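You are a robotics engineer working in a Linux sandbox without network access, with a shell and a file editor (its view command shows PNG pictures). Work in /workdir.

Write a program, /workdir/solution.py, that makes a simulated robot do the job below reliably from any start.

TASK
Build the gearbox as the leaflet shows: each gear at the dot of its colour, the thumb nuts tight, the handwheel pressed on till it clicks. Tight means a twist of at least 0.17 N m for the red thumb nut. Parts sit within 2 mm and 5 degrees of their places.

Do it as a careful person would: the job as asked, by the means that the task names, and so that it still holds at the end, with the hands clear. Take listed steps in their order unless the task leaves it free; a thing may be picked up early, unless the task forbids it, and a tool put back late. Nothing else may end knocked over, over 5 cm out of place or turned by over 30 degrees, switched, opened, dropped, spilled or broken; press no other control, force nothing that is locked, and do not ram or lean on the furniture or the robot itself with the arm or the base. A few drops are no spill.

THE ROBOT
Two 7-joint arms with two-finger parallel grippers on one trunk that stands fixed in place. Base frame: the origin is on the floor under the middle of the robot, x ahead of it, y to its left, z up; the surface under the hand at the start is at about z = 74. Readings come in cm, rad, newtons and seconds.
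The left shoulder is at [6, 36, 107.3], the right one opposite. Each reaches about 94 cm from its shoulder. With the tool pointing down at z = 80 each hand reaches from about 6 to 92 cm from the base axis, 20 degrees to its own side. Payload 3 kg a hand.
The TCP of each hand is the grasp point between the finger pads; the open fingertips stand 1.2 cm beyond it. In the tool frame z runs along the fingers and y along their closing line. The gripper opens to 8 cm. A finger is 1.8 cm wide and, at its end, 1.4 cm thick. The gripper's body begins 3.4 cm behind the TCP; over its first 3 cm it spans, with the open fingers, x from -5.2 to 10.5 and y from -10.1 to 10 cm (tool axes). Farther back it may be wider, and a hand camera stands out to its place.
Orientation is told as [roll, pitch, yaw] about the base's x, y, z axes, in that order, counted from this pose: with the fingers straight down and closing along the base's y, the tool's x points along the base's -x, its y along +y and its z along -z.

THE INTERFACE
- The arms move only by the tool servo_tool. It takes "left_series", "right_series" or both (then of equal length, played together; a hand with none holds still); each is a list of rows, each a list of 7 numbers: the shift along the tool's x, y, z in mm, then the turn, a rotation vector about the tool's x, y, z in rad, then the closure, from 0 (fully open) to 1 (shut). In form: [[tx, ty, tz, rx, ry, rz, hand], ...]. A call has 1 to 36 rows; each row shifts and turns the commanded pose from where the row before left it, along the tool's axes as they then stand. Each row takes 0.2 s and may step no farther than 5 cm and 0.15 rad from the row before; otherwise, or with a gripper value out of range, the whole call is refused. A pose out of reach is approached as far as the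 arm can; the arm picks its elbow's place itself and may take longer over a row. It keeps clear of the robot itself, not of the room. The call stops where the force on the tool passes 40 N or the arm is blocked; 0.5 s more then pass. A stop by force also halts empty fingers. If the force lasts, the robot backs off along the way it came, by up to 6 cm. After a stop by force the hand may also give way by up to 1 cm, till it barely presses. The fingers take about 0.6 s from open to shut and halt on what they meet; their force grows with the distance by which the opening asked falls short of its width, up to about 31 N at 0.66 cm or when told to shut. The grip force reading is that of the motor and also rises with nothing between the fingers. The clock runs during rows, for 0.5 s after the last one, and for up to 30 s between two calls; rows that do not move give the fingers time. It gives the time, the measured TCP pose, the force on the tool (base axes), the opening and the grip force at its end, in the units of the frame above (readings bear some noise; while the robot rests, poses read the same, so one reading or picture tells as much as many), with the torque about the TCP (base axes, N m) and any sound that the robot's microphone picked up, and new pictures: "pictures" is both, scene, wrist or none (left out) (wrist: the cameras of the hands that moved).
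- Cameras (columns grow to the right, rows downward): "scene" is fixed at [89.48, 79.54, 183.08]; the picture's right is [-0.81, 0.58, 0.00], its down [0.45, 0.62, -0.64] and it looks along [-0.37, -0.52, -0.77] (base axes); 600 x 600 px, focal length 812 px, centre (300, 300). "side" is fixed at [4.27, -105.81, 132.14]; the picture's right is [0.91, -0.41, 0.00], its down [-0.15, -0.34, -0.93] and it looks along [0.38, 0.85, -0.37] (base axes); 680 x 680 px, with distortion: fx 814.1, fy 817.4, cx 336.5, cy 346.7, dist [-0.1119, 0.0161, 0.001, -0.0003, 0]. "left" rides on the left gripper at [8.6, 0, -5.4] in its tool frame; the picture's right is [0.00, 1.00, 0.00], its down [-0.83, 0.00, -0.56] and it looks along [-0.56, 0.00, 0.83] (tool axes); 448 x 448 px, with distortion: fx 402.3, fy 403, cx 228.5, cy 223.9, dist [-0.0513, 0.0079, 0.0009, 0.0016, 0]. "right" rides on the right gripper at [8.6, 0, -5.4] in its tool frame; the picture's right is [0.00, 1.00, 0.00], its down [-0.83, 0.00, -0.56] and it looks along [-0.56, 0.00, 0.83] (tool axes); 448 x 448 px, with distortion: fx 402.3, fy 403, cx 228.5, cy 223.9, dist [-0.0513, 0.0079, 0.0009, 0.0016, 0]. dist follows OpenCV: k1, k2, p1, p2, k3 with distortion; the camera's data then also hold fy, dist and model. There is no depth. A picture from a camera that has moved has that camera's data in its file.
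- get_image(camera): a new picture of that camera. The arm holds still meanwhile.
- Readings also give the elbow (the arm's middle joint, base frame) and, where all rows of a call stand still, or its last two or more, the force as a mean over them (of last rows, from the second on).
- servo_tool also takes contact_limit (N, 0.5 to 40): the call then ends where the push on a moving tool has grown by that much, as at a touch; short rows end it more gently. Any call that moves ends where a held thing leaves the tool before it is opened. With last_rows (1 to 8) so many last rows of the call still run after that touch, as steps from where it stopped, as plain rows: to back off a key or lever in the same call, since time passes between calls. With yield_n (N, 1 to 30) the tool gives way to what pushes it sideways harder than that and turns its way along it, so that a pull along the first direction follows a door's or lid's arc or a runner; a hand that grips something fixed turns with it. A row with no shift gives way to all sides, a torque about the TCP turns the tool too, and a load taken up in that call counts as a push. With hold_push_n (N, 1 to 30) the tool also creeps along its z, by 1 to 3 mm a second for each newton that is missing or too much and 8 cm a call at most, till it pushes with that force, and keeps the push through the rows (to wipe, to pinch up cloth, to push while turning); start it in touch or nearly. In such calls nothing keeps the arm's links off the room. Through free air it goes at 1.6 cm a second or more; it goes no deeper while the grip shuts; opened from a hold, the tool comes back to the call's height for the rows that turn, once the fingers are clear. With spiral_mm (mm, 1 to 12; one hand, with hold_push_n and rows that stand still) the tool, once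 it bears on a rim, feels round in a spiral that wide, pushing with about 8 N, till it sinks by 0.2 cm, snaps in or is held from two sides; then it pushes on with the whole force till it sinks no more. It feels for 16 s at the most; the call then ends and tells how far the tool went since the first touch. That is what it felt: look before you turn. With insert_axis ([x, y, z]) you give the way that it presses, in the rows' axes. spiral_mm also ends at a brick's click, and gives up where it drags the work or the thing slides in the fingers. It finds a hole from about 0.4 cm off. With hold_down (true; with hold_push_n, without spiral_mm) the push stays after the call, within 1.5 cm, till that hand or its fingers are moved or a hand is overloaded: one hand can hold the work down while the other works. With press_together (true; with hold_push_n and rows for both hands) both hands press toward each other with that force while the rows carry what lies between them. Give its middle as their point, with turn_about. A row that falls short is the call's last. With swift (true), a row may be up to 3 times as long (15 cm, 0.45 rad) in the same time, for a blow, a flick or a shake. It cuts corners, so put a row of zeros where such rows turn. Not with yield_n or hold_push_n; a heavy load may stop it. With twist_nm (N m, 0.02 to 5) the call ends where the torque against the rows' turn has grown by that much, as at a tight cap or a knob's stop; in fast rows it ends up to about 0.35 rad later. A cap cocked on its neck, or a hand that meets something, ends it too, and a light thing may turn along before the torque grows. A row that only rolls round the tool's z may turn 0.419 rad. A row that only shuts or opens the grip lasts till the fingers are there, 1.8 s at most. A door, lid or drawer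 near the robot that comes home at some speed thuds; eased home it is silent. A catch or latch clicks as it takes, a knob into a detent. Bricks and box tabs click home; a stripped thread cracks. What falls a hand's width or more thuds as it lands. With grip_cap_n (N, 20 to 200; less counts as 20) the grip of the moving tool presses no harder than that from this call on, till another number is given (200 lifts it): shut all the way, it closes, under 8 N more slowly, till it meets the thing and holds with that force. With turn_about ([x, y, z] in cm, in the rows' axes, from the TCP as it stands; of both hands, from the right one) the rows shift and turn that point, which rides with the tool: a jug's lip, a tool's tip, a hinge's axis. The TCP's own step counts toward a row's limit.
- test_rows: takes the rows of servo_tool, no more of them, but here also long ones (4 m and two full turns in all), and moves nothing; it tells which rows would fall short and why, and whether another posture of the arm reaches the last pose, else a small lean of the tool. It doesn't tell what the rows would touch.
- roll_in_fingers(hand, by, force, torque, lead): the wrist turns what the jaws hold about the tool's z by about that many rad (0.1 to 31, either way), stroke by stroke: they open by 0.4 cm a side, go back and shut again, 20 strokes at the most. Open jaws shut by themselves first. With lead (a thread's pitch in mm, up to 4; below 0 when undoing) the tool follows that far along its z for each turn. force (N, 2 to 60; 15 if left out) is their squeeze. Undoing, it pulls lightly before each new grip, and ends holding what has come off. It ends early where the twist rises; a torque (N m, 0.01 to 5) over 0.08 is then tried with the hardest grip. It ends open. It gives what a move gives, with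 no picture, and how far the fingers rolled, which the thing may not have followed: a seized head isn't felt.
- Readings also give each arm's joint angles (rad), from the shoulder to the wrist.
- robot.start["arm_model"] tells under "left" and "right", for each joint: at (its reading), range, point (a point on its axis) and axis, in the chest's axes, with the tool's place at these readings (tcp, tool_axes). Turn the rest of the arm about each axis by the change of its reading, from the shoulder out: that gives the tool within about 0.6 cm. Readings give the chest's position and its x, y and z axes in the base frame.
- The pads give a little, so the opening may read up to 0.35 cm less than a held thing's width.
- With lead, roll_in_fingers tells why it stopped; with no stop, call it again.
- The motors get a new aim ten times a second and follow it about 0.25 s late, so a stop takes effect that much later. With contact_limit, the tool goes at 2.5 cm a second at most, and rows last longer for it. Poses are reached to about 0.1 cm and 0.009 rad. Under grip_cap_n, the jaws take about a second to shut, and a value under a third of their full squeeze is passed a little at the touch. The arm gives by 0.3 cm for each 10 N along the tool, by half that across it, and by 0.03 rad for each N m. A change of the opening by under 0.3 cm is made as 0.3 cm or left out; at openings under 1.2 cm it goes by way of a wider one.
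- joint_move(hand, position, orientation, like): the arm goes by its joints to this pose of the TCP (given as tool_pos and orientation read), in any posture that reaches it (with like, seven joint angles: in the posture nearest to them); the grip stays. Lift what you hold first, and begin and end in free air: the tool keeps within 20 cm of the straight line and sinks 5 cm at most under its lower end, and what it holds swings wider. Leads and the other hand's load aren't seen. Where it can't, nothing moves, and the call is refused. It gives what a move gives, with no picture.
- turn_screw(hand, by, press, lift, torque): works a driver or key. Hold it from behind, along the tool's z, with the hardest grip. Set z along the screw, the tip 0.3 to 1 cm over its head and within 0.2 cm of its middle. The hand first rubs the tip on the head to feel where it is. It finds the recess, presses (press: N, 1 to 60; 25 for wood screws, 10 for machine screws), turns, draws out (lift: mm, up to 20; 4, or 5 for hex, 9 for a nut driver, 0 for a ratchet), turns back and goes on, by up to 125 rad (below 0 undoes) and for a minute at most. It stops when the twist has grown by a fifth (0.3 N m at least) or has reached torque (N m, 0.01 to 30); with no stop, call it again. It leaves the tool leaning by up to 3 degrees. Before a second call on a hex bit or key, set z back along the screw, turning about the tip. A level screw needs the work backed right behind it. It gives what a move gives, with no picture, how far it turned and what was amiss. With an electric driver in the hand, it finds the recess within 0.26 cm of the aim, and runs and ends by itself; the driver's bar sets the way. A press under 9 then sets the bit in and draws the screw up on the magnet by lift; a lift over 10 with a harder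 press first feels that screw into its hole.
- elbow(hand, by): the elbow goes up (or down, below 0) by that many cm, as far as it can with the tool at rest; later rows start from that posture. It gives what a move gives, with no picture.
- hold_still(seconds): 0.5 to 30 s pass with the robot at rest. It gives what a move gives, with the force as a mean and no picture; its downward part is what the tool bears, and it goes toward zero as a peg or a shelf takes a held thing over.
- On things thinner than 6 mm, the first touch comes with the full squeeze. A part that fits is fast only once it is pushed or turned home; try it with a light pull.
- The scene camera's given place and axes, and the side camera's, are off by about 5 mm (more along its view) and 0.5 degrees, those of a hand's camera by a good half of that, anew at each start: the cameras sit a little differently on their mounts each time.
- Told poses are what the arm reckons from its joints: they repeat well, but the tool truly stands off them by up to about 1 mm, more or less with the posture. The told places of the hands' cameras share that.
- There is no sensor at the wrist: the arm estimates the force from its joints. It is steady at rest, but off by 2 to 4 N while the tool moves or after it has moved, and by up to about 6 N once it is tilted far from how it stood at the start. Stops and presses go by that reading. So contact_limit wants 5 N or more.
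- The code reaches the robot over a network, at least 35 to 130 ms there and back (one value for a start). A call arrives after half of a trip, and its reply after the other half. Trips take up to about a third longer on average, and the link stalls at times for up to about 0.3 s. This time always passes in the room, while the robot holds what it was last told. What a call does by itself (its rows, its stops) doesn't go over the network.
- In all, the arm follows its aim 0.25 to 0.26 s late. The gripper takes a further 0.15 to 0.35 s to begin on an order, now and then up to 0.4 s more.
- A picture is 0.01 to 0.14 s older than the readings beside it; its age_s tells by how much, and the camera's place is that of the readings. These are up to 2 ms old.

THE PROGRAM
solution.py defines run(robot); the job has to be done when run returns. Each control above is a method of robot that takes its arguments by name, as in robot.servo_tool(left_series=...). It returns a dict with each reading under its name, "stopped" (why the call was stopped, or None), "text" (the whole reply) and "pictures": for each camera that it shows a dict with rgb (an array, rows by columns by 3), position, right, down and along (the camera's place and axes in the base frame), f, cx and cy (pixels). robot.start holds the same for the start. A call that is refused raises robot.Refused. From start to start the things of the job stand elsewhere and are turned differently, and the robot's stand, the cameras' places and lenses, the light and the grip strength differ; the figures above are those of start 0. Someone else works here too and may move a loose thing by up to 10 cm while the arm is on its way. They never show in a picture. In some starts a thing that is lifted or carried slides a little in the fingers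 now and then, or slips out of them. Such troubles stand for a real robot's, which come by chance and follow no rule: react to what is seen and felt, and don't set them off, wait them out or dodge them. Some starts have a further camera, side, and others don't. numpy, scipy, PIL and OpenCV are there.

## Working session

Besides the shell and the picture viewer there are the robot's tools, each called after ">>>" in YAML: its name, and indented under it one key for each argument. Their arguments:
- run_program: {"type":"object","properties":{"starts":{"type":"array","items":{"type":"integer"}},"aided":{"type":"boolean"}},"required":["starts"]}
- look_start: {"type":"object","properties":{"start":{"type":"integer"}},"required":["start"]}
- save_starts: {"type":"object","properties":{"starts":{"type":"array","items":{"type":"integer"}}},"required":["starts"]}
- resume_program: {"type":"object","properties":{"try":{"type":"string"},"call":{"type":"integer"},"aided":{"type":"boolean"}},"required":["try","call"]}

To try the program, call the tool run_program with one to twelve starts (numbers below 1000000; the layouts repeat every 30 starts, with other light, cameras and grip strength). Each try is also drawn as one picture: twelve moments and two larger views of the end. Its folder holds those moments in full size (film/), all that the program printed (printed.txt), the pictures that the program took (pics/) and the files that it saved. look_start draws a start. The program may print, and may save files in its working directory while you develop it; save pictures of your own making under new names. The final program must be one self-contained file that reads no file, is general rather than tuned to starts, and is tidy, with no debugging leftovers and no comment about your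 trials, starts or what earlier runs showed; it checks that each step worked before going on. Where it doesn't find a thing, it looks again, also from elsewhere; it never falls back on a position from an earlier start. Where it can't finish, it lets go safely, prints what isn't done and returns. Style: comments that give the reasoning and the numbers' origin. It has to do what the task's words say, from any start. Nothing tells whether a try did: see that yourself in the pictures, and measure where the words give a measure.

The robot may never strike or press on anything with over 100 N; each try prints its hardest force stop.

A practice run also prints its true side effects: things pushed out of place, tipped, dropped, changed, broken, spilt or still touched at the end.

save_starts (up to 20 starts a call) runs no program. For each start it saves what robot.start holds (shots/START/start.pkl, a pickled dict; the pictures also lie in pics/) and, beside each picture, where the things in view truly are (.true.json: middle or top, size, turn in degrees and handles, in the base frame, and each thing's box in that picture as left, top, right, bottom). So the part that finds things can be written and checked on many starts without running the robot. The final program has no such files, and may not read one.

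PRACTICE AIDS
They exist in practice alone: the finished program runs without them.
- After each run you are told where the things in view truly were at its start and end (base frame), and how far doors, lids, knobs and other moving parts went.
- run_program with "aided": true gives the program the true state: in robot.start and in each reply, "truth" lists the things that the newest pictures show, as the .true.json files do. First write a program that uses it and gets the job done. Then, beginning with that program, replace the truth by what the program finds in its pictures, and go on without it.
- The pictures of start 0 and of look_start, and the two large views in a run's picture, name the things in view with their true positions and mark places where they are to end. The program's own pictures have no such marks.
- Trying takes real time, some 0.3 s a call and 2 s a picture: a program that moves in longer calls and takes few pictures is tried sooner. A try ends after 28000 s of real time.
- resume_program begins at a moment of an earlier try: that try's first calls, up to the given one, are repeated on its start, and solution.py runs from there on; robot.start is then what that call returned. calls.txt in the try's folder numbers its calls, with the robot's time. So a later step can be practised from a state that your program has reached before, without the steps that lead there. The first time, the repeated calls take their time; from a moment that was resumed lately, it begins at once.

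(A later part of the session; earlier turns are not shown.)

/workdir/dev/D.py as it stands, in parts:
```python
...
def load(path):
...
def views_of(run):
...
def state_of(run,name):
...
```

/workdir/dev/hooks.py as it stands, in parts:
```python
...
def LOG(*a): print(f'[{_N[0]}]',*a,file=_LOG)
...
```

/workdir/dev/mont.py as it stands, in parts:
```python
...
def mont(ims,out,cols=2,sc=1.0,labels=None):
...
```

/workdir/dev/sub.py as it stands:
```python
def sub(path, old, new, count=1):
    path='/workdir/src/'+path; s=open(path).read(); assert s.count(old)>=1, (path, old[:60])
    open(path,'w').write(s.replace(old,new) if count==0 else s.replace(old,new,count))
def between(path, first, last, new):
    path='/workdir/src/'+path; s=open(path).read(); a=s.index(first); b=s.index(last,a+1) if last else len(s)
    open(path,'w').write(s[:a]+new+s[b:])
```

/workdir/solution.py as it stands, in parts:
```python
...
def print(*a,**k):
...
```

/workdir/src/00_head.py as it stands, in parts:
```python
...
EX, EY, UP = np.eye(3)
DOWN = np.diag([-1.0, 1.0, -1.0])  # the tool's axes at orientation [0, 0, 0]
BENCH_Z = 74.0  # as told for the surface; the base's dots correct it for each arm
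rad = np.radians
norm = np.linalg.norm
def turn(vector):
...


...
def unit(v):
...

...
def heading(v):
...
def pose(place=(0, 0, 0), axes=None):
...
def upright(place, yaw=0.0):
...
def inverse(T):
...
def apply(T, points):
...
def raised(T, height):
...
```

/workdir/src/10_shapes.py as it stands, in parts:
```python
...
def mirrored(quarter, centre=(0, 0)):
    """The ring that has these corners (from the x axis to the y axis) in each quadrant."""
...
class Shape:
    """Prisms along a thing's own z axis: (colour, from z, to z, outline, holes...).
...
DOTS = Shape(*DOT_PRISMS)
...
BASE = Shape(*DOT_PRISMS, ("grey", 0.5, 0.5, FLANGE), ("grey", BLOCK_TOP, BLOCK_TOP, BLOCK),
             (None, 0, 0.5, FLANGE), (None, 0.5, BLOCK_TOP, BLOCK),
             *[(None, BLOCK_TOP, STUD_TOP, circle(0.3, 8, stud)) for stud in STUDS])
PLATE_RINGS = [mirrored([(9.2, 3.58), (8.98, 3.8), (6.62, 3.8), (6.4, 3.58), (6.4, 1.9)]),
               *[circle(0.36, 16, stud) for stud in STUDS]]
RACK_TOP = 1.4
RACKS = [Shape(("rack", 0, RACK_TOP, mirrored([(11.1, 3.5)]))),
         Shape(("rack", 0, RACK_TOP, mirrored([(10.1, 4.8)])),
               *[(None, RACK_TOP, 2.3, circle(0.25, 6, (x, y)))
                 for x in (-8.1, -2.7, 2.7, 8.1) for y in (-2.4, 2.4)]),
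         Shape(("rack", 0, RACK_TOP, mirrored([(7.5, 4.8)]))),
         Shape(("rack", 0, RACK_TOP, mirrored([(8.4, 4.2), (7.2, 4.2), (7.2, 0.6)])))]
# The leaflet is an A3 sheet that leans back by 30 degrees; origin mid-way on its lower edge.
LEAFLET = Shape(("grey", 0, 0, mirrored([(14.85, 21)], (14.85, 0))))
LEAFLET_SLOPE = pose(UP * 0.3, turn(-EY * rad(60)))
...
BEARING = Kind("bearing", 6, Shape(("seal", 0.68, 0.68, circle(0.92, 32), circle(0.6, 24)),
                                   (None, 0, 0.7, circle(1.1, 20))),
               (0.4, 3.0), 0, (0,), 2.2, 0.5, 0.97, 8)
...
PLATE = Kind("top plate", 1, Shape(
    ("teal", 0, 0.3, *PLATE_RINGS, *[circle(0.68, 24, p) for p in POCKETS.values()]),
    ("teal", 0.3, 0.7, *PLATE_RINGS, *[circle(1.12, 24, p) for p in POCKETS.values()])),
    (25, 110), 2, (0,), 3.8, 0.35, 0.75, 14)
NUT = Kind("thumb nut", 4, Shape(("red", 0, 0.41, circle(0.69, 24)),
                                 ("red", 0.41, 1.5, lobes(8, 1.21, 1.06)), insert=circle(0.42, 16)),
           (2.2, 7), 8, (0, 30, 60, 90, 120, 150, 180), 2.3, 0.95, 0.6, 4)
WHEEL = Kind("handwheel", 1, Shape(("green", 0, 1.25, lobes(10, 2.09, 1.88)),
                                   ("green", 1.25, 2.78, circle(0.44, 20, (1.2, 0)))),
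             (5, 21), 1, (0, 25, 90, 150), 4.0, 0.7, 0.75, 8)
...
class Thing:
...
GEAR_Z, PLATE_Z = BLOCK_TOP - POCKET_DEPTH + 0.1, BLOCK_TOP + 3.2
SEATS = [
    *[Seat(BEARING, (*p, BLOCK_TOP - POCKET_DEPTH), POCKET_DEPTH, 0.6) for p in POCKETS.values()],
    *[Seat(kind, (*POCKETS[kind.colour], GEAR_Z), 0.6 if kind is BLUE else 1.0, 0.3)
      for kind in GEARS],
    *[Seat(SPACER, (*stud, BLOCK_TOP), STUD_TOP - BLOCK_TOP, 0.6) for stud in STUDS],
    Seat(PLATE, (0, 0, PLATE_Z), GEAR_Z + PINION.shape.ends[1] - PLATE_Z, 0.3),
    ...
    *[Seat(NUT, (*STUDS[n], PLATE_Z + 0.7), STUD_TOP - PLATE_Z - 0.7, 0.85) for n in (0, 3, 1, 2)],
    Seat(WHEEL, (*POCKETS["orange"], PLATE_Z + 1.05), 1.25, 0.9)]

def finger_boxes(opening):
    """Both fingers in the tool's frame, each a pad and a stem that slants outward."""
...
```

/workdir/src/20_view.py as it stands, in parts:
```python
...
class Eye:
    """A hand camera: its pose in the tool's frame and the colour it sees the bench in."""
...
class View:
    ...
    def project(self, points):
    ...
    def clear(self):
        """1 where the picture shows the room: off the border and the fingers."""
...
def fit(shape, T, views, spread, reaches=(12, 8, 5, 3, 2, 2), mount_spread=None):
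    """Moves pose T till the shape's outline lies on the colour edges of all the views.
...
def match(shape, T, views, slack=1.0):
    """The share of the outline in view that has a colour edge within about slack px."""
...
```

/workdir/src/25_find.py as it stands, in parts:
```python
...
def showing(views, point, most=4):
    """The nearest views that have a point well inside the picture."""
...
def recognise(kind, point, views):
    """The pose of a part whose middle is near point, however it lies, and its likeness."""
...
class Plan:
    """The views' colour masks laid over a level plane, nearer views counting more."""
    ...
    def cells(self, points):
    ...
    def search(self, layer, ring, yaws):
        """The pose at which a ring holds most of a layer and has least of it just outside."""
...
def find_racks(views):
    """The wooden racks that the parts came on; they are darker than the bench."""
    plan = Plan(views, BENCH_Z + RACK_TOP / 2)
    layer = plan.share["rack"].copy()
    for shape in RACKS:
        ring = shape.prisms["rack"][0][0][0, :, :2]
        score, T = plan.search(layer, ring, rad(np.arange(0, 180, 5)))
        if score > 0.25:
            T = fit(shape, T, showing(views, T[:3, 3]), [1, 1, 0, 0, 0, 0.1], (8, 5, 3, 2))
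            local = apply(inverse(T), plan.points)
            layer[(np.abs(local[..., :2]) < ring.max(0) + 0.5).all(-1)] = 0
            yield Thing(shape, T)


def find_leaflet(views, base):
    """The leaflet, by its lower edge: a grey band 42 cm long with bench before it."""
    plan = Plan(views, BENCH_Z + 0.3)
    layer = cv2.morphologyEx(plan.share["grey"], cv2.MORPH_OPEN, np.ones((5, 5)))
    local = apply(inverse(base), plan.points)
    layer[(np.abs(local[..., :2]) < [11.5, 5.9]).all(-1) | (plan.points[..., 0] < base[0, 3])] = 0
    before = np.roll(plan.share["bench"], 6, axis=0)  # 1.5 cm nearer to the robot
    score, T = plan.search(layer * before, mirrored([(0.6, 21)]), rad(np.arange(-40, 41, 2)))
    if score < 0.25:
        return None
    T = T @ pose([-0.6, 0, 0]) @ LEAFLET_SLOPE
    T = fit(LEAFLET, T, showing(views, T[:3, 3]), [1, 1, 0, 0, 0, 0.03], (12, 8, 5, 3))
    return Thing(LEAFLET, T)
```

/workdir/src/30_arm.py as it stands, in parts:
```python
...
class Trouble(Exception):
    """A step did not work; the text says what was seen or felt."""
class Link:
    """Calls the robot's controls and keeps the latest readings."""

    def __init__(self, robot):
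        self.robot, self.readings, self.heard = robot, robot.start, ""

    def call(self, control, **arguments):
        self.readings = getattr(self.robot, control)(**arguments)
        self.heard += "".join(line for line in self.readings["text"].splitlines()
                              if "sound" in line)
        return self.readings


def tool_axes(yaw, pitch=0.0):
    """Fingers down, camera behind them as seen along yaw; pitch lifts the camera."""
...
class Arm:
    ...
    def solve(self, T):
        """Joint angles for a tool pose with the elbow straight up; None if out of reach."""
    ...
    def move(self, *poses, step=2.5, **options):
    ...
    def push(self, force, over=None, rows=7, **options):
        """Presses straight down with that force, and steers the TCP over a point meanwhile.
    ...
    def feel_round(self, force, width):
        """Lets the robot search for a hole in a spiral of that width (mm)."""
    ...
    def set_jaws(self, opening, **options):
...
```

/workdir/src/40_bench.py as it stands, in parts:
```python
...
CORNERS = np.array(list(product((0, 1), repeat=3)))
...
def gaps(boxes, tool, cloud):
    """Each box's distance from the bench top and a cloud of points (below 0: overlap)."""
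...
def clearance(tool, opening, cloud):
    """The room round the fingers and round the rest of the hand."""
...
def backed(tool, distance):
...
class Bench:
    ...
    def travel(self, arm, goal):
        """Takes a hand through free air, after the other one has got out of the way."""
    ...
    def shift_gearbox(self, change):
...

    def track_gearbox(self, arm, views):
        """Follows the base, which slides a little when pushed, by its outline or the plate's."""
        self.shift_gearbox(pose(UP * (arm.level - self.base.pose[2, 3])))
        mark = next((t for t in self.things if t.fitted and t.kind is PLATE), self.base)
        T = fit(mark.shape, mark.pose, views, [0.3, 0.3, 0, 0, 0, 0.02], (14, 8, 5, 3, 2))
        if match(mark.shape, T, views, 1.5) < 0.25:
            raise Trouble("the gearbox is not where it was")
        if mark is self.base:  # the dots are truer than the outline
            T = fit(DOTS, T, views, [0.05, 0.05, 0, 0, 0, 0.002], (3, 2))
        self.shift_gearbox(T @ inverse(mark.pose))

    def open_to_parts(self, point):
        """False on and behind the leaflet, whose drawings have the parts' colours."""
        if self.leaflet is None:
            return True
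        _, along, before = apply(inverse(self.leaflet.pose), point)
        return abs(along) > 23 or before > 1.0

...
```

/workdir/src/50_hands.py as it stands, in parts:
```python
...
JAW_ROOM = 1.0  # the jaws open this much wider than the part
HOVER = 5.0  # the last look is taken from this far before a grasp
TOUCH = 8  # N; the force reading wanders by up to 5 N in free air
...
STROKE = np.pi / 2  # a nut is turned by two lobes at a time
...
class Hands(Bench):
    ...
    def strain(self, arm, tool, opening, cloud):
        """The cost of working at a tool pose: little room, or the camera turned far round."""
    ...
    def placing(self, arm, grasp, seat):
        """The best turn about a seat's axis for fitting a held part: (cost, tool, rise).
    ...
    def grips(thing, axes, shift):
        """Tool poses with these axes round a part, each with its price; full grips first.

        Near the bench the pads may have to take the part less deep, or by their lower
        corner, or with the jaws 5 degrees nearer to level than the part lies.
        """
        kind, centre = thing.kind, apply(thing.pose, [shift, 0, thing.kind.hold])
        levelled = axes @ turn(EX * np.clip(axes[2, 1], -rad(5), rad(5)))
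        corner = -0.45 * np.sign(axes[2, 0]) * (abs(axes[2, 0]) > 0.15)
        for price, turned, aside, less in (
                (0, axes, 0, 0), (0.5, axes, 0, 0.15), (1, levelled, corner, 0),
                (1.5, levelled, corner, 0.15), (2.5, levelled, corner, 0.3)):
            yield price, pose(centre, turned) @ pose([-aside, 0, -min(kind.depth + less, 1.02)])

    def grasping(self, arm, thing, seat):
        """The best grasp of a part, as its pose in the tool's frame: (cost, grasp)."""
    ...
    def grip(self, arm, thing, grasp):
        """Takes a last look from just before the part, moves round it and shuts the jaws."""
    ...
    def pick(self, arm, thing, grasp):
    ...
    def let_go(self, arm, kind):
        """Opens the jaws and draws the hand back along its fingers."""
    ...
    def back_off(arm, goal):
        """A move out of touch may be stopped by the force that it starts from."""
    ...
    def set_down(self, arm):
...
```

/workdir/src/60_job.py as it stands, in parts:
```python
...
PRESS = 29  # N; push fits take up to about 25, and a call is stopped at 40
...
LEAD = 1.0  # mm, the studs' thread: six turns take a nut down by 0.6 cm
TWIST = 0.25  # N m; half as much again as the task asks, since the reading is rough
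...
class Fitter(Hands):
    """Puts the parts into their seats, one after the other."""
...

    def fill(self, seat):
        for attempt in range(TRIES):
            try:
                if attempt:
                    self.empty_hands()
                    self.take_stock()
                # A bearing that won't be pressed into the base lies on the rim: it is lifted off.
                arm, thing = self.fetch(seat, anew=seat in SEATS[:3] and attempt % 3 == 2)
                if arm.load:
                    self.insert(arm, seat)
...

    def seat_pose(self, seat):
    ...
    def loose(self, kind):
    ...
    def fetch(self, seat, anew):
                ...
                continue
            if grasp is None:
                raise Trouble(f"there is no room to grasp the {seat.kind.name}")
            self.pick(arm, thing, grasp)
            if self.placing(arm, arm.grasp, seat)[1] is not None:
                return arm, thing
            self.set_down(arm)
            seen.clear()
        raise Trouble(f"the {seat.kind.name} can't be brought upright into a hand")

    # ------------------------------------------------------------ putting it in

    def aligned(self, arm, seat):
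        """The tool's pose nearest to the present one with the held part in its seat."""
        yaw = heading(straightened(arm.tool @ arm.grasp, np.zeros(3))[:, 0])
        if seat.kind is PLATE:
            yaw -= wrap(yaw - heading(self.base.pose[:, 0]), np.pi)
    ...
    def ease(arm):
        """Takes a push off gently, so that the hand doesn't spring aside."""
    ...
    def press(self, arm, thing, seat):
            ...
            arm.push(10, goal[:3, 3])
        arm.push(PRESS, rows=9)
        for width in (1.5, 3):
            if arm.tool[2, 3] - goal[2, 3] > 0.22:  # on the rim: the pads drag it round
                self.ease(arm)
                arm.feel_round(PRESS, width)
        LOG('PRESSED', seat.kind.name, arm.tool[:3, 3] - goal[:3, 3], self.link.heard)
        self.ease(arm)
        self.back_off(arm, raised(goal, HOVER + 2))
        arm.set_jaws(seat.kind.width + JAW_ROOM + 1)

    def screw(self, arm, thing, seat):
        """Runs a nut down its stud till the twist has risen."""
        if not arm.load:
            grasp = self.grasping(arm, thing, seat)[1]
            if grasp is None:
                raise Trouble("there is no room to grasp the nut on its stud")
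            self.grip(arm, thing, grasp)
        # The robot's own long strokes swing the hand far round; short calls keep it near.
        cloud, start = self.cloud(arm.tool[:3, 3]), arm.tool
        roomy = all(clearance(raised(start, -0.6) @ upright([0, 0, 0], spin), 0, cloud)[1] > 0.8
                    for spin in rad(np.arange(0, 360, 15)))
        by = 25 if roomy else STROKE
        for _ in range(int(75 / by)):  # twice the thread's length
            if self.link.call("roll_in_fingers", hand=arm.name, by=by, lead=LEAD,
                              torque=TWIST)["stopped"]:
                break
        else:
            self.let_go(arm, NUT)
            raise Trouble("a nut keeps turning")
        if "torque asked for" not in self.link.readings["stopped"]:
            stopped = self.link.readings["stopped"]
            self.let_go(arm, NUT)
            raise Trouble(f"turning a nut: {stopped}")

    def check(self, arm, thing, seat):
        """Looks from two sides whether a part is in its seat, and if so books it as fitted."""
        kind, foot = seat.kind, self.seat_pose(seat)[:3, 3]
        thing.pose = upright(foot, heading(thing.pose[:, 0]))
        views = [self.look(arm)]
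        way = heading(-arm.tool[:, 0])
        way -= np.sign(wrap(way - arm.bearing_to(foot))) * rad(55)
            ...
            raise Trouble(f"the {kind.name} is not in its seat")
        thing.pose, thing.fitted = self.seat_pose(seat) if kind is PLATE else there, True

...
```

```bash
cd /workdir && for r in runs/01[678]_*; do python - $r <<'E'
import sys,os,pickle,glob,re
r=sys.argv[1]; t0=os.path.getmtime(r+'/solution.py'); L=open(r+'/log.txt').read()
tt={int(n):float(t) for n,t in re.findall(r'\[(\d+)\].* t ([0-9.]+) p',L)}
o=[]
for s in ('survey','2','5','10','13','14','17','18'):
    f=f'{r}/state_{s}.pkl'
    if os.path.exists(f):
        n=pickle.load(open(f,'rb'))['n']; o.append('%s:%dm/%ds'%(s,(os.path.getmtime(f)-os.path.getmtime(r+'/state_survey.pkl'))/60,tt[max(k for k in tt if k<=n)]))
print(r[5:],*o)
E
done; grep -n "def screw" -A42 runs/016_start0/solution.py | head -70
```

```text
016_start0 survey:0m/78s 2:2m/233s 5:5m/403s
016_start1 survey:0m/88s 2:2m/249s 5:7m/572s
016_start5 survey:0m/82s 2:3m/275s
016_start9 survey:0m/84s 2:2m/224s 5:6m/471s
017_start0 survey:0m/79s 2:2m/211s 5:4m/371s 10:7m/524s
017_start1 survey:0m/86s 2:2m/232s 5:6m/430s 10:9m/598s
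017_start13 survey:0m/84s 2:3m/291s 5:4m/394s 10:9m/626s
017_start4 survey:0m/84s 2:2m/227s 5:4m/335s 10:8m/507s
017_start5 survey:0m/77s 2:2m/245s 5:4m/348s 10:7m/514s
017_start9 survey:0m/86s 2:3m/298s 5:5m/394s 10:8m/607s
018_start0 survey:0m/79s 2:2m/224s 5:6m/457s 10:9m/640s 13:18m/799s 14:27m/976s
018_start13 survey:0m/82s 2:3m/273s 5:4m/376s 10:7m/549s 13:15m/708s 14:30m/1004s 17:71m/1696s 18:73m/1746s
018_start5 survey:0m/79s 2:2m/229s 5:4m/340s 10:8m/523s 13:19m/692s 14:29m/937s
018_start9 survey:0m/84s 2:3m/324s 5:5m/425s 10:9m/661s 13:19m/869s 14:31m/1059s 17:67m/1671s 18:83m/1863s
1535:    def screw(self, arm, seat):
1536-        """Runs the held nut down, stroke by stroke, till the hardest grip can't turn it."""
1537-        opening = 1 - (NUT.width + JAW_ROOM) / 8
1538-
1539-        def rolling(angle, closure, follow=0.0):
1540-            return [[0, 0, 10 * follow / 4, 0, 0, angle / 4, closure]] * 4
1541-
1542-        def regrip(back):
1543-            return [[0.0] * 6 + [opening], *rolling(-back, opening), [0.0] * 6 + [opening],
1544-                    [0.0] * 6 + [1.0]]
1545-
1546-        stroke = rolling(STROKE, 1.0, LEAD * STROKE / 2 / np.pi) + regrip(STROKE)
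1547-        for count in range(14):
1548-            if arm.servo(stroke * 3):
1549-                raise Trouble("the hand was stopped while it turned a nut")
1550-            if count >= 6:
1551-                widths = [arm.opening]
1552-                for _ in range(5):
1553-                    arm.servo([[0, 0, 0, 0, 0, np.pi / 20, 1.0]])
1554-                    widths.append(arm.opening)
1555-                LOG('WIDTHS', count, widths)
1556-                if np.max(widths - np.minimum.accumulate(widths)) > 0.06:
1557-                    return
1558-                arm.servo(regrip(np.pi / 4))
1559-        raise Trouble("a nut keeps turning")
1560-
1561-    def sits(self, arm, thing, seat):
1562-        """Looks from two sides whether a part is in its seat, and if so books it as fitted."""
1563-        kind, foot = seat.kind, self.seat_pose(seat)[:3, 3]
1564-        thing.pose = upright(foot, heading(thing.pose[:, 0]))
1565-        views = [self.look(arm)]
1566-        way = heading(-arm.tool[:, 0])
1567-        way -= np.sign(wrap(way - arm.bearing_to(foot))) * rad(55)
1568-        views.append(self.view(arm, thing.middle, way, rad(52), 20 + kind.shape.radius, thing))
1569-        self.track_gearbox(arm, views)
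1570-        there = upright(self.seat_pose(seat)[:3, 3], heading(thing.pose[:, 0]))
1571-        spread = [0.2, 0.2, 0.3, 0.03, 0.03, 0.2]
1572-        T = polish(kind, fit(kind.shape, there, views, spread, (10, 6, 4)), views, spread)
1573-        off = apply(T, kind.shape.middle) - apply(there, kind.shape.middle)
1574-        LOG('SITS', kind.name, off, np.degrees(lean_of(T)).round(1), round(overlap(kind.shape, T, views), 2), round(match(kind.shape, T, views, 1.5), 2))
1575-        thing.fitted = (match(kind.shape, T, views, 1.5) > 0.3 and norm(off[:2]) < 0.3
1576-                        and abs(off[2]) < 0.24 and lean_of(T) < rad(7))
1577-        if kind is PLATE:
```

```bash
cd /workdir && cp -r src src_018 && python - <<'E'
exec(open('dev/sub.py').read())
sub('30_arm.py','''self.robot, self.readings, self.heard = robot, robot.start, ""''','''self.robot, self.readings, self.clicked = robot, robot.start, False''')
sub('30_arm.py','''        self.heard += "".join(line for line in self.readings["text"].splitlines()
                              if "sound" in line)
''','''        self.clicked |= any("heard" in line and ("snap" in line or "click" in line)
                            for line in self.readings["text"].splitlines())
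''')
sub('30_arm.py','''"""Calls the robot's controls and keeps the latest readings."""''','''"""Calls the robot's controls, keeps the latest readings and listens for a click."""''')
sub('10_shapes.py','''PLATE_Z + 1.05), 1.25, 0.9)]''','''PLATE_Z + 1.29), 1.0, 0.65)]''')
sub('10_shapes.py','''RACK_TOP = 1.4''','''PLATE_OUTLINE = Shape(("teal", 0, 0.7, PLATE_RINGS[0]))  # bearings and nuts cover its holes
RACK_TOP = 1.4''')
between('40_bench.py','    def track_gearbox','    def open_to_parts','''    def track_gearbox(self, arm, views):
        """Follows the base, which slides a little when pushed, by its outline or the plate's."""
        self.shift_gearbox(pose(UP * (arm.level - self.base.pose[2, 3])))
        covered = any(thing.fitted and thing.kind is PLATE for thing in self.things)
        mark, was = (PLATE_OUTLINE, PLATE_Z) if covered else (BASE, 0)
        was = raised(self.base.pose, was)
        T = fit(mark, was, views, [0.3, 0.3, 0, 0, 0, 0.02], (14, 8, 5, 3, 2))
        if match(mark, T, views, 1.5) < 0.25:
            raise Trouble("the gearbox is not where it was")
        if not covered:  # the dots are truer than the outline
            T = fit(DOTS, T, views, [0.05, 0.05, 0, 0, 0, 0.002], (3, 2))
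        self.shift_gearbox(T @ inverse(was))

''')
between('60_job.py','        arm.push(PRESS, rows=9)','    def check','''        arm.push(PRESS, rows=9)
        for width in (1.5, 3):  # on the rim, the pads drag it round
            if arm.tool[2, 3] - goal[2, 3] > (0.22 if seat.kind is BEARING else 0.4):
                self.ease(arm)
                arm.feel_round(PRESS, width)
        for _ in range(2):  # 0.1 cm more is 3 N more, in case the force reads high
            if seat.kind is WHEEL and not self.link.clicked:
                arm.move(raised(arm.tool, -0.1))
        LOG('PRESSED', seat.kind.name, arm.tool[:3, 3] - goal[:3, 3], self.link.clicked)
        self.ease(arm)
        self.back_off(arm, raised(goal, HOVER + 2))
        arm.set_jaws(seat.kind.width + JAW_ROOM + 1)

    def screw(self, arm, thing, seat):
        """Runs a nut down its stud, till the twist has risen in two grips running."""
        if not arm.load:
            tool = self.placing(arm, inverse(pose(UP * (NUT.hold + NUT.depth), DOWN)), seat)[1]
            if tool is None:
                raise Trouble("there is no room to grasp the nut on its stud")
            tool = raised(tool, thing.pose[2, 3] - self.seat_pose(seat)[2, 3])
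            self.grip(arm, thing, inverse(tool) @ thing.pose)
        # The robot's own long strokes swing the hand far round; single strokes keep it near.
        cloud, start = self.cloud(arm.tool[:3, 3]), arm.tool
        roomy = all(clearance(raised(start, -0.6) @ upright([0, 0, 0], spin), 0, cloud)[1] > 0.8
                    for spin in rad(np.arange(0, 360, 15)))
        by, tight = (15 if roomy else STROKE), 0
        for _ in range(int(75 / by) + 2):  # twice the thread's length
            stopped = self.link.call("roll_in_fingers", hand=arm.name, by=by, lead=LEAD,
                                     torque=TWIST)["stopped"]
            arm.closure = 1 - arm.opening / 8  # it ends open
            tight = tight + 1 if "torque asked for" in (stopped or "") else 0
            if tight == 2 or stopped and not tight:
                break
            if not roomy and not tight:
                arm.move(pose([*start[:2, 3], arm.tool[2, 3]], start[:3, :3]))
        if tight < 2:
            self.let_go(arm, NUT)
            raise Trouble(f"turning a nut: {stopped or 'it keeps turning'}")

''')
sub('60_job.py','''        thing.pose, thing.fitted = self.seat_pose(seat) if''','''        if kind is WHEEL and not self.link.clicked:
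            raise Trouble("the handwheel has not clicked")
        thing.pose, thing.fitted = self.seat_pose(seat) if''')
sub('60_job.py','''    def fill(self, seat):
''','''    def fill(self, seat):
        self.link.clicked = False
''')
sub('50_hands.py','''        Near the bench the pads may have to take the part less deep, or by their lower
        corner, or with the jaws 5 degrees nearer to level than the part lies.
''','''        Near the bench or a rack the pads may have to take the part less deep, or by a
        corner, or with the jaws 5 degrees nearer to level than the part lies.
''')
between('50_hands.py','        corner = -0.45','            yield price','''        corners = [-0.45 * np.sign(axes[2, 0])] if abs(axes[2, 0]) > 0.15 else [0, 0.45, -0.45]
        for price, turned, aside, less in [(0, axes, 0, 0), (0.5, axes, 0, 0.15)] + [
                (1 + 5 * less + abs(aside), levelled, aside, less)
                for less in (0, 0.15, 0.3) for aside in corners]:
''')
open('src/50_hands.py','a').write('''
    # ------------------------------------------------------------ getting a part into the open

    def slides(self, thing):
        """The ways that a part can slide along, those that end in most room first."""
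        middle, own, cloud = thing.middle, thing.cloud, self.cloud(without=[thing])
        beside, tall = (cKDTree(cloud[cloud[:, 2] > own[:, 2].min() + height, :2])
                        for height in (0.3, 2.5))
        if thing.kind is not PLATE and beside.query(middle[:2])[0] < 0.4:
            return []  # it sits on a peg
        need = min(beside.query(middle[:2])[0] - 0.1, thing.shape.radius + 0.3)
        options = []
        for way, length in product(rad(np.arange(0, 360, 15)), (2.5, 4, 6)):
            step = turn(UP * way) @ EX * length
            end = (middle + step)[:2]
            gain = sum(min(tree.query(end)[0], most) - min(tree.query(middle[:2])[0], most)
                       for tree, most in ((beside, 3.5), (tall, 11)))
            if (gain > 0.5 and beside.query(np.linspace(middle[:2], end, 13))[0].min() > need
                    and self.plan.share["bench"][self.plan.cells(own + step)].mean() > 0.7):
                options.append((0.2 * length - gain, step))
        return [step for _, step in sorted(options, key=lambda option: option[0])]

    def shoving(self, arm, thing, step):
        """A pose of the shut fingertips just behind a part, with room to go on by step."""
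        way, own, cloud = unit(step), thing.cloud, self.cloud(thing.middle, [thing])
        shut, corners = [*finger_boxes(0)], [-0.9, -1.4, 0.7] + CORNERS * [1.8, 2.8, 0.5]
        # The nearer upright the hand and the squarer a fingertip's face to the push, the better.
        for tilt, skew, quarter, toward, height in product(
                (0, 12, 24, 36, 48), (0, 15, -15, 30, -30, 45), range(0, 360, 90),
                range(0, 360, 30), (0.2, 0.5)):
            if not tilt and toward:
                continue
            axes = (turn(turn(UP * rad(toward)) @ EX * rad(tilt))
                    @ tool_axes(heading(way) + rad(quarter + skew)))
            tips = corners @ axes.T
            front = tips[tips @ way > np.max(tips @ way) - 0.5].mean(0)
            level = own[:, 2].min() + max(0.3, height * np.ptp(own[:, 2])) - tips[:, 2].min()
            tool = pose([*(thing.middle - front)[:2], level], axes)
            tool = pose(-way * (np.max((thing.middle - own) @ way) + 0.3)) @ tool
            if self.strain(arm, tool, 0, cloud) == np.inf:
                continue
            poses = [backed(tool, HOVER), backed(tool, 2), tool, pose(step / 2) @ tool,
                     pose(step) @ tool]
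            if (all(gaps(shut, T, own).min() > 0.1 for T in poses[:3])
                    and all(self.strain(arm, T, 0, cloud) < np.inf for T in poses)
                    and all(arm.solve(T) is not None for T in poses[::2])):
                return tool
        return None

    def shove(self, thing):
        """Pushes a hemmed-in part toward where the hand has room to grasp it."""
        arms = sorted(self.arms, key=lambda arm: abs(norm((thing.middle - arm.pivots[0])[:2]) - 55))
        for step, arm in product(self.slides(thing)[:20], arms):
            tool = self.shoving(arm, thing, step)
            if tool is not None:
                arm.set_jaws(0)
                self.travel(arm, backed(tool, HOVER))
                if not arm.move(tool, contact_limit=TOUCH + 1):
                    arm.move(pose(step) @ tool, step=0.5, contact_limit=TOUCH + 1)
                    thing.pose = pose((arm.tool - tool)[:3, 3] * [0.9, 0.9, 0]) @ thing.pose
                self.back_off(arm, pose(-unit(step) * 0.3) @ backed(arm.tool, HOVER))
                arm.set_jaws(thing.kind.width + JAW_ROOM + 1)
                return
        raise Trouble(f"there is no room to grasp or to push the {thing.kind.name}")
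''')
sub('60_job.py','''            if grasp is None:
                raise Trouble(f"there is no room to grasp the {seat.kind.name}")
            self.pick(arm, thing, grasp)
            if self.placing(arm, arm.grasp, seat)[1] is not None:
                return arm, thing
            self.set_down(arm)
            seen.clear()
''','''            seen.clear()
            if grasp is None:
                self.shove(thing)
                continue
            self.pick(arm, thing, grasp)
            if self.placing(arm, arm.grasp, seat)[1] is not None:
                return arm, thing
            self.set_down(arm)
''')
E
cat >> dev/D.py <<'E'
class _FakeLink:
    pass
def bench_of(run,name):
    st=pickle.load(open(f'runs/{run}/state_{name}.pkl','rb')); b=Fitter.__new__(Fitter); b.things=state_of(run,name); b.link=_FakeLink(); b.link.readings={}
    b.base,b.leaflet=b.things[:2]; b.plan=Plan.__new__(Plan); vars(b.plan).update(pickle.load(open(f'runs/{run}/state_survey.pkl','rb'))['plan']); b.arms=[]; b.working=None
    for nm,d in zip(('left','right'),st['arms']):
        a=Arm.__new__(Arm); a.link,a.name,a.side=b.link,nm,1 if nm=='left' else -1; vars(a).update(d['model']); a.eye=Eye.__new__(Eye); a.eye.mount,a.eye.wood=d['mount'],d['wood']
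        a.level=d['level']; a.closure,a.grasp,a.load=0,None,None; b.arms.append(a); b.link.readings[nm+'_grip_width']=3.3
    return b
E
cat > dev/t.py <<'E'
exec(open('dev/D.py').read())
for run,ns in (('018_start0',(850,854)),('018_start5',(780,782))):
  W=[v for v in views_of(run) if v.n in ns]
  for name in ('survey','13','16'):
    b=bench_of(run,name); ref=bench_of(run,'16').loose(NUT)[0]; T,sc=recognise(NUT,ref.middle,W)
    t=min(b.loose(NUT),key=lambda t:norm(t.middle-ref.middle)); t.pose=T
    t0=time.time(); g=[b.grasping(a,t,SEATS[17]) for a in b.arms]; print(run,name,t.middle,[round(x[0],1) for x in g],'%.1fs'%(time.time()-t0))
    S=b.slides(t); print(len(S),np.array(S[:6])[:,:2].round(1).tolist())
    for s in S[:8]:
        t0=time.time(); T=b.shoving(b.arms[1],t,s); print('  ',s.round(1),None if T is None else (T[:3,3].round(1),T[:3,2].round(2),T[:3,1].round(2)),'%.1fs'%(time.time()-t0))
        if T is not None: break
E
python dev/t.py
```

```text
018_start0 survey [66.865 -8.777 74.626] [np.float64(24.4), np.float64(24.5)] 14.1sTraceback (most recent call last):
  File "/workdir/dev/t.py", line 8, in <module>
    S=b.slides(t); print(len(S),np.array(S[:6])[:,:2].round(1).tolist())
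                                ~~~~~~~~~~~~~~~^^^^^^
IndexError: too many indices for array: array is 1-dimensional, but 2 were indexed
```

```bash
cd /workdir && cat > dev/t.py <<'E'
exec(open('dev/D.py').read())
ims=[]
for run,ns in (('018_start0',(850,854)),('018_start5',(780,782))):
    W=[v for v in views_of(run) if v.n in ns]
    b=bench_of(run,'16'); t=b.loose(NUT)[0]; t.pose,sc=recognise(NUT,t.middle,W)
    for v in W:
        im=v.rgb[:,:,::-1].copy()
        for p in v.project(b.cloud(t.middle)):
            if np.all(p>0) and np.all(p<447): im[int(p[1]),int(p[0])]=(255,0,255)
        ims.append(im)
    c=b.cloud(without=[t]); print(t.middle,cKDTree(c[c[:,2]>t.cloud[:,2].min()+0.3,:2]).query(t.middle[:2]))
    i,j=b.plan.cells(t.middle); ims.append(cv2.cvtColor(cv2.resize((b.plan.share['bench'][i-40:i+40,j-40:j+40]*255).astype(np.uint8),(448,448)),cv2.COLOR_GRAY2BGR))
mont(ims,'v/a.png',3,1.0,['']*6)
E
python dev/t.py
```

```text
[66.865 -8.777 74.626] (1.4876970876505842, 8864)
[ 55.603 -12.879  74.836] (1.6139026209199434, 14385)
```

View /workdir/v/a.png

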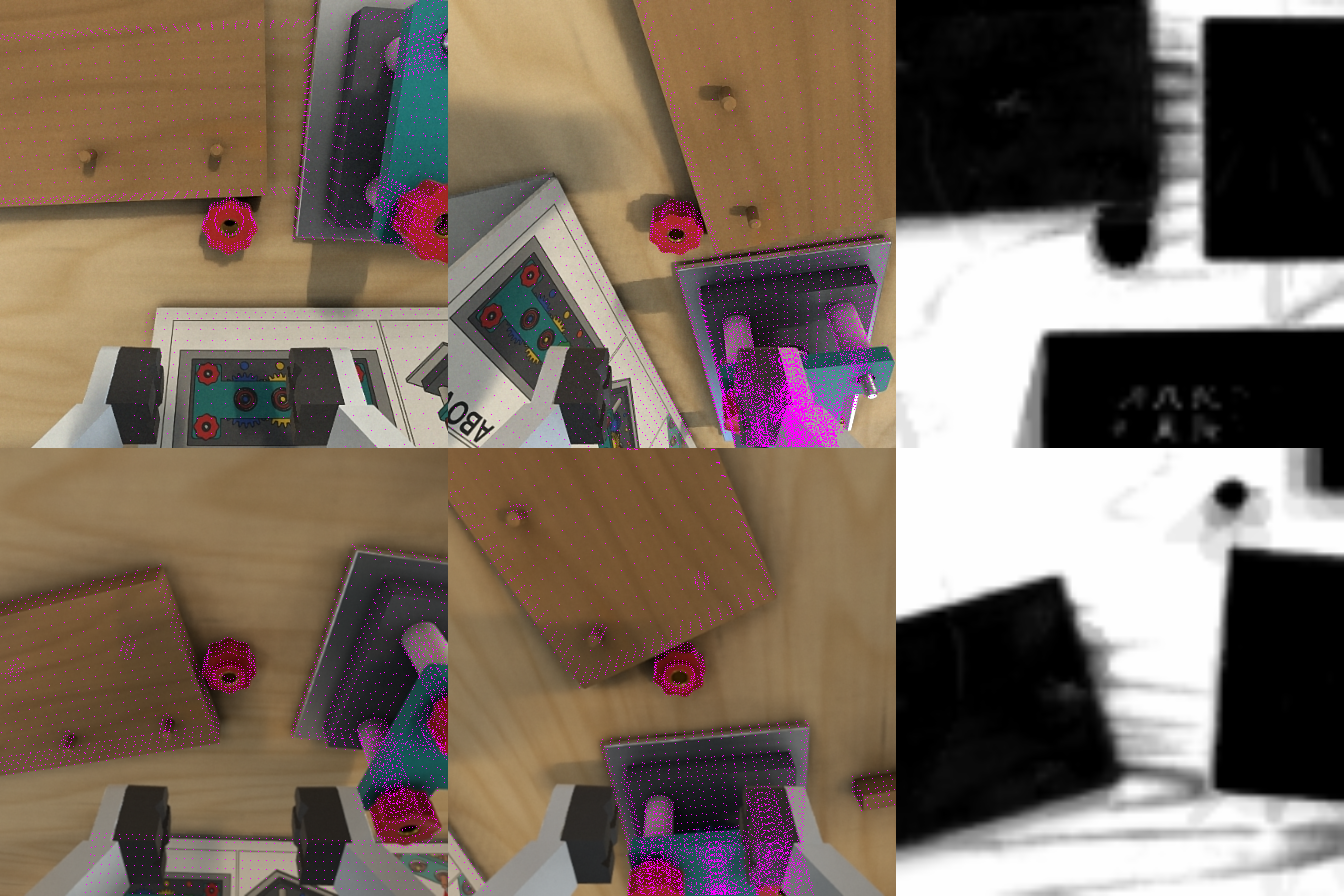

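```bash
cd /workdir && python - <<'E'
exec(open('dev/sub.py').read())
between('25_find.py','    layer = plan.share["rack"].copy()','def find_leaflet','''    layer, yaws = plan.share["rack"].copy(), rad(np.arange(0, 180, 5))
    rings = {shape: shape.prisms["rack"][0][0][0, :, :2] for shape in RACKS}
    while rings:  # the best fit first, as a small rack also fits into a large one
        score, T, shape = max(((*plan.search(layer, ring, yaws), shape)
                               for shape, ring in rings.items()), key=lambda found: found[0])
        if score < 0.25:
            return
        T = fit(shape, T, showing(views, T[:3, 3]), [1, 1, 0, 0, 0, 0.1], (8, 5, 3, 2))
        local = apply(inverse(T), plan.points)
        layer[(np.abs(local[..., :2]) < rings.pop(shape).max(0) + 0.5).all(-1)] = 0
        yield Thing(shape, T)


''')
sub('10_shapes.py','''LEAFLET = Shape(("grey", 0, 0, mirrored([(14.85, 21)], (14.85, 0))))''','''SHEET = mirrored([(14.85, 21)], (14.85, 0))
LEAFLET = Shape(("grey", 0, 0, SHEET), (None, -8, 0, SHEET))''')
E
cat > dev/t.py <<'E'
exec(open('dev/D.py').read())
ims=[]
for run in ('018_start0','018_start5','018_start9','018_start13','017_start1','017_start4'):
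    V=[v for v in views_of(run) if 'sweep' in v.tag][:18]; b=bench_of(run,'survey')
    for v in V: a=b.arms[v.hand=='right']; v.eye=a.eye
    t0=time.time(); R=list(find_racks(V)); print(run,'%.1f'%(time.time()-t0),[(RACKS.index(t.shape),t.pose[:2,3].round(1).tolist()) for t in R],'old',[(RACKS.index(t.shape),t.pose[:2,3].round(1).tolist()) for t in b.things if t.shape in RACKS])
    P=Plan(V,BENCH_Z+1.4); im=cv2.cvtColor((P.share['rack']*160).astype(np.uint8),cv2.COLOR_GRAY2BGR)
    for t in R: im[P.cells(apply(t.pose,t.shape.walls['rack']))]=(0,255,255)
    im[P.cells(apply(b.leaflet.pose,LEAFLET.cloud))]=(0,0,255)
    ims.append(im[40:300,100:560].copy())
mont(ims,'v/a.png',3,1.0,['']*6)
E
python dev/t.py
```

```text
018_start0 6.6 [(1, [61.1, -17.6]), (3, [39.7, 7.5]), (2, [38.1, 29.9]), (0, [54.4, 39.1])] old [(0, [62.4, -16.6]), (1, [38.1, 30.0]), (2, [56.0, 42.7]), (3, [39.7, 7.5])]
018_start5 6.4 [(1, [58.3, -24.3]), (0, [56.0, 36.5]), (2, [42.8, 33.7])] old [(0, [56.0, 36.5]), (1, [58.3, -24.3]), (2, [42.8, 33.7])]
018_start9 6.2 [(1, [61.5, -23.8]), (2, [50.2, 32.9]), (0, [62.6, 34.5])] old [(0, [62.6, 34.5]), (1, [61.5, -23.8]), (2, [50.2, 32.9])]
018_start13 6.4 [(1, [74.5, -26.1]), (0, [67.8, 29.9]), (2, [54.6, 35.7])] old [(0, [67.8, 29.9]), (1, [74.5, -26.1]), (2, [54.6, 35.7])]
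017_start1 6.2 [(1, [56.9, -34.8]), (2, [34.0, 19.9]), (0, [50.5, 20.8])] old [(0, [50.5, 20.8]), (1, [56.9, -34.8]), (2, [34.0, 19.9])]
017_start4 6.2 [(1, [55.4, -17.5]), (3, [40.1, 9.0]), (2, [56.5, 45.1]), (0, [42.0, 29.2])] old [(0, [56.8, -16.6]), (1, [43.4, 30.0]), (2, [56.5, 45.1]), (3, [40.1, 9.0])]
```

View /workdir/v/a.png

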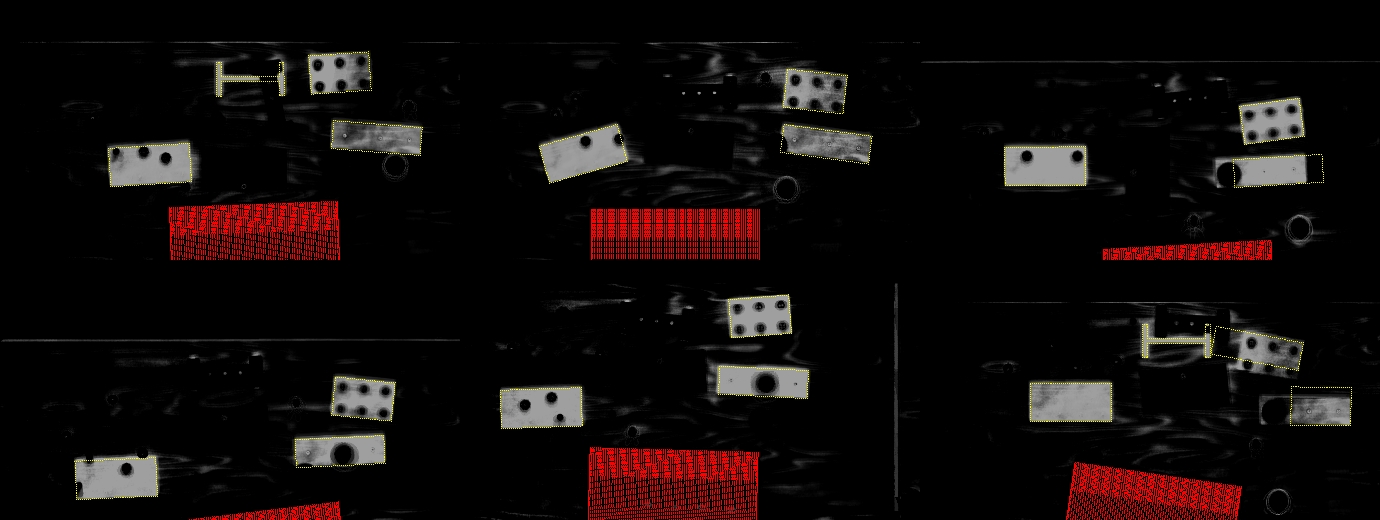

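```bash
cd /workdir && python - <<'E'
exec(open('dev/sub.py').read())
sub('25_find.py','''    layer, yaws = plan.share["rack"].copy(), rad(np.arange(0, 180, 5))
''','''    covered = np.clip(1 - sum(plan.share.values()), 0, 1)  # by parts, which may stand on a rack
    layer, yaws = plan.share["rack"] + 0.6 * covered, rad(np.arange(0, 180, 5))
''')
E
sed -i 's/,.old.,\[.*$/)/' dev/t.py; python dev/t.py
```

```text
018_start0 6.5 [(1, [61.1, -17.6]), (2, [38.1, 29.9]), (3, [39.7, 7.5]), (0, [54.4, 39.1])]
018_start5 6.3 [(1, [58.3, -24.3]), (0, [56.0, 36.5]), (2, [42.8, 33.7])]
018_start9 6.3 [(1, [61.5, -23.8]), (0, [62.9, 30.1]), (2, [50.2, 32.9]), (3, [44.6, 12.4])]
018_start13 6.2 [(1, [74.5, -26.1]), (2, [54.6, 35.7]), (0, [67.8, 29.9]), (3, [48.1, 1.0])]
017_start1 6.2 [(1, [56.9, -34.8]), (2, [34.0, 19.9]), (0, [50.5, 20.8]), (3, [35.0, -6.1])]
017_start4 6.1 [(1, [55.4, -17.5]), (3, [40.1, 9.0]), (0, [57.8, 41.3]), (2, [43.9, 32.4])]
```

View /workdir/v/a.png

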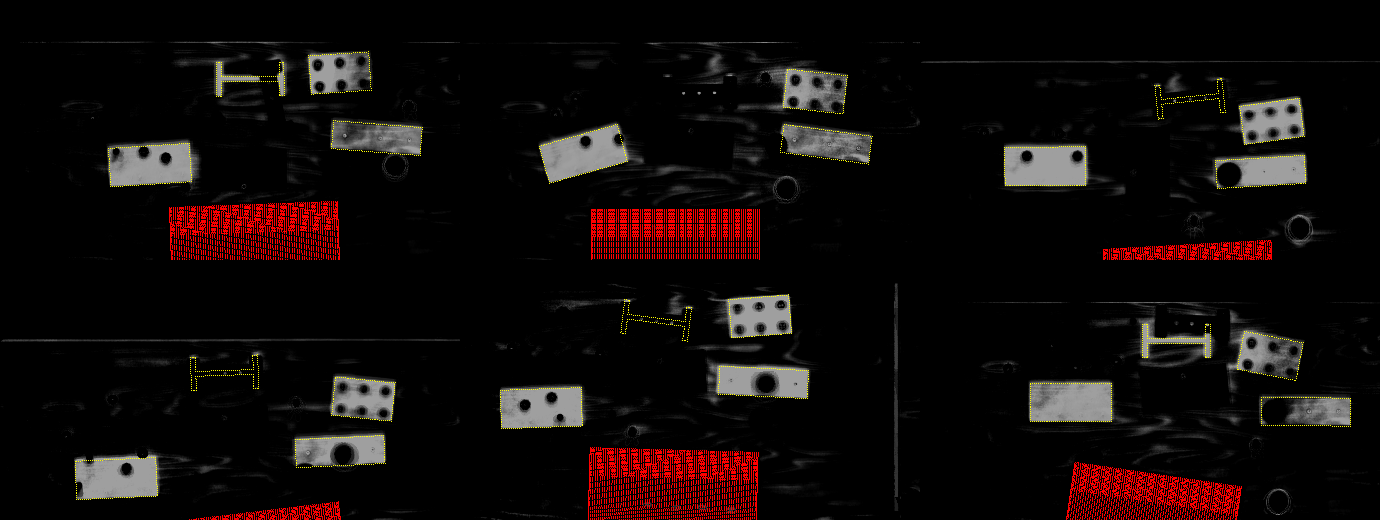

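```bash
cd /workdir && cat > dev/t.py <<'E'
exec(open('dev/D.py').read())
for run,ns in (('018_start0',(850,854)),('018_start5',(780,782))):
  A=views_of(run); W=[v for v in A if v.n in ns]; b=bench_of(run,'survey'); V=[v for v in A if 'sweep' in v.tag][:18]
  for v in V: v.eye=b.arms[v.hand=='right'].eye
  R=list(find_racks(V))
  for name in ('survey','13','16'):
    b=bench_of(run,name); ref=bench_of(run,'16').loose(NUT)[0]; T,sc=recognise(NUT,ref.middle,W)
    b.things=[t for t in b.things if t.shape not in RACKS]+R
    t=min(b.loose(NUT),key=lambda t:norm(t.middle-ref.middle)); t.pose=T
    t0=time.time(); g=[b.grasping(a,t,SEATS[17]) for a in b.arms[1:]]; print(run,name,t.middle,[float(round(x[0],1)) for x in g],'%.1fs'%(time.time()-t0))
    S=b.slides(t); print(len(S),[s[:2].round(1).tolist() for s in S[:6]])
    for s in S[:8]:
        t0=time.time(); T=b.shoving(b.arms[1],t,s); print('  ',s.round(1),None if T is None else (T[:3,3].round(1),T[:3,2].round(2),T[:3,1].round(2)),'%.1fs'%(time.time()-t0))
        if T is not None: break
E
python dev/t.py
```

```text
018_start0 survey [66.865 -8.777 74.626] [24.5] 10.3s
0 []
018_start0 13 [66.865 -8.777 74.626] [inf] 20.7s
5 [[0.6, -2.4], [1.3, -2.2], [1.8, -1.8], [1.0, -3.9], [1.6, -5.8]]
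   [ 0.6 -2.4  0. ] (array([66.4, -6.4, 76.4]), array([-0.2 ,  0.35, -0.91]), array([-0.22,  0.89,  0.39])) 3.5s
018_start0 16 [66.865 -8.777 74.626] [inf] 21.3s
5 [[0.6, -2.4], [1.3, -2.2], [1.8, -1.8], [1.0, -3.9], [1.6, -5.8]]
   [ 0.6 -2.4  0. ] None 13.8s
   [ 1.3 -2.2  0. ] None 13.7s
   [ 1.8 -1.8  0. ] None 13.4s
   [ 1.  -3.9  0. ] None 13.9s
   [ 1.6 -5.8  0. ] None 13.8s
018_start5 survey [ 55.603 -12.879  74.836] [inf] 3.0s
0 []
018_start5 13 [ 55.603 -12.879  74.836] [inf] 4.2s
9 [[-5.8, -1.6], [-6.0, 0.0], [-4.0, 0.0], [-3.9, -1.0], [-2.5, 0.0], [-2.4, -0.6]]
   [-5.8 -1.6  0. ] (array([ 58.4, -12.3,  75.8]), array([ 0.  ,  0.21, -0.98]), array([0.97, 0.25, 0.05])) 0.3s
018_start5 16 [ 55.603 -12.879  74.836] [inf] 4.5s
9 [[-6.0, 0.0], [-5.8, -1.6], [-4.0, 0.0], [-3.9, -1.0], [-2.5, 0.0], [-2.4, -0.6]]
   [-6.  0.  0.] (array([ 58.5, -12.7,  75.8]), array([ 0.  ,  0.21, -0.98]), array([-0.97, -0.25, -0.05])) 0.7s
```

```bash
cd /workdir && cat > dev/t.py <<'E'
exec(open('dev/D.py').read())
for run,ns in (('018_start0',(850,854)),('018_start5',(780,782))):
    A=views_of(run); W=[v for v in A if v.n in ns]; b=bench_of(run,'survey'); V=[v for v in A if 'sweep' in v.tag][:18]
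    for v in V: v.eye=b.arms[v.hand=='right'].eye
    R=list(find_racks(V)); ref=bench_of(run,'16').loose(NUT)[0]; T,sc=recognise(NUT,ref.middle,W)
    b.things=[t for t in b.things if t.shape not in RACKS]+R
    t=min(b.loose(NUT),key=lambda t:norm(t.middle-ref.middle)); t.pose=T
    own=t.cloud; cloud=b.cloud(without=[t]); beside,tall=(cKDTree(cloud[cloud[:,2]>own[:,2].min()+h,:2]) for h in (0.3,2.5))
    m=t.middle[:2]
    for d in ([0,0],[0.6,-2.4],[1.6,-5.8],[2.3,-8.7],[-6,0],[-9,0]): print(run,d,np.round([beside.query(m+d)[0],tall.query(m+d)[0]],2),tall.data[tall.query(m+d)[1]])
E
python dev/t.py
```

```text
018_start0 [0, 0] [1.48 6.1 ] [72.962 -8.817]
018_start0 [0.6, -2.4] [1.92 5.58] [ 73.049 -11.216]
018_start0 [1.6, -5.8] [2.71 4.89] [ 72.991 -12.719]
018_start0 [2.3, -8.7] [3.22 6.11] [ 72.991 -12.719]
018_start0 [-6, 0] [0.05 4.  ] [ 59.806 -12.636]
018_start0 [-9, 0] [0.23 3.86] [ 59.063 -12.446]
018_start5 [0, 0] [1.63 7.34] [58.004 -5.94 ]
018_start5 [0.6, -2.4] [0.16 7.39] [ 54.993 -22.574]
018_start5 [1.6, -5.8] [0.15 4.31] [ 55.742 -22.738]
018_start5 [2.3, -8.7] [0.07 2.43] [ 55.843 -22.863]
018_start5 [-6, 0] [3.29 4.53] [47.578 -8.825]
018_start5 [-9, 0] [4.07 4.07] [47.217 -8.858]
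```

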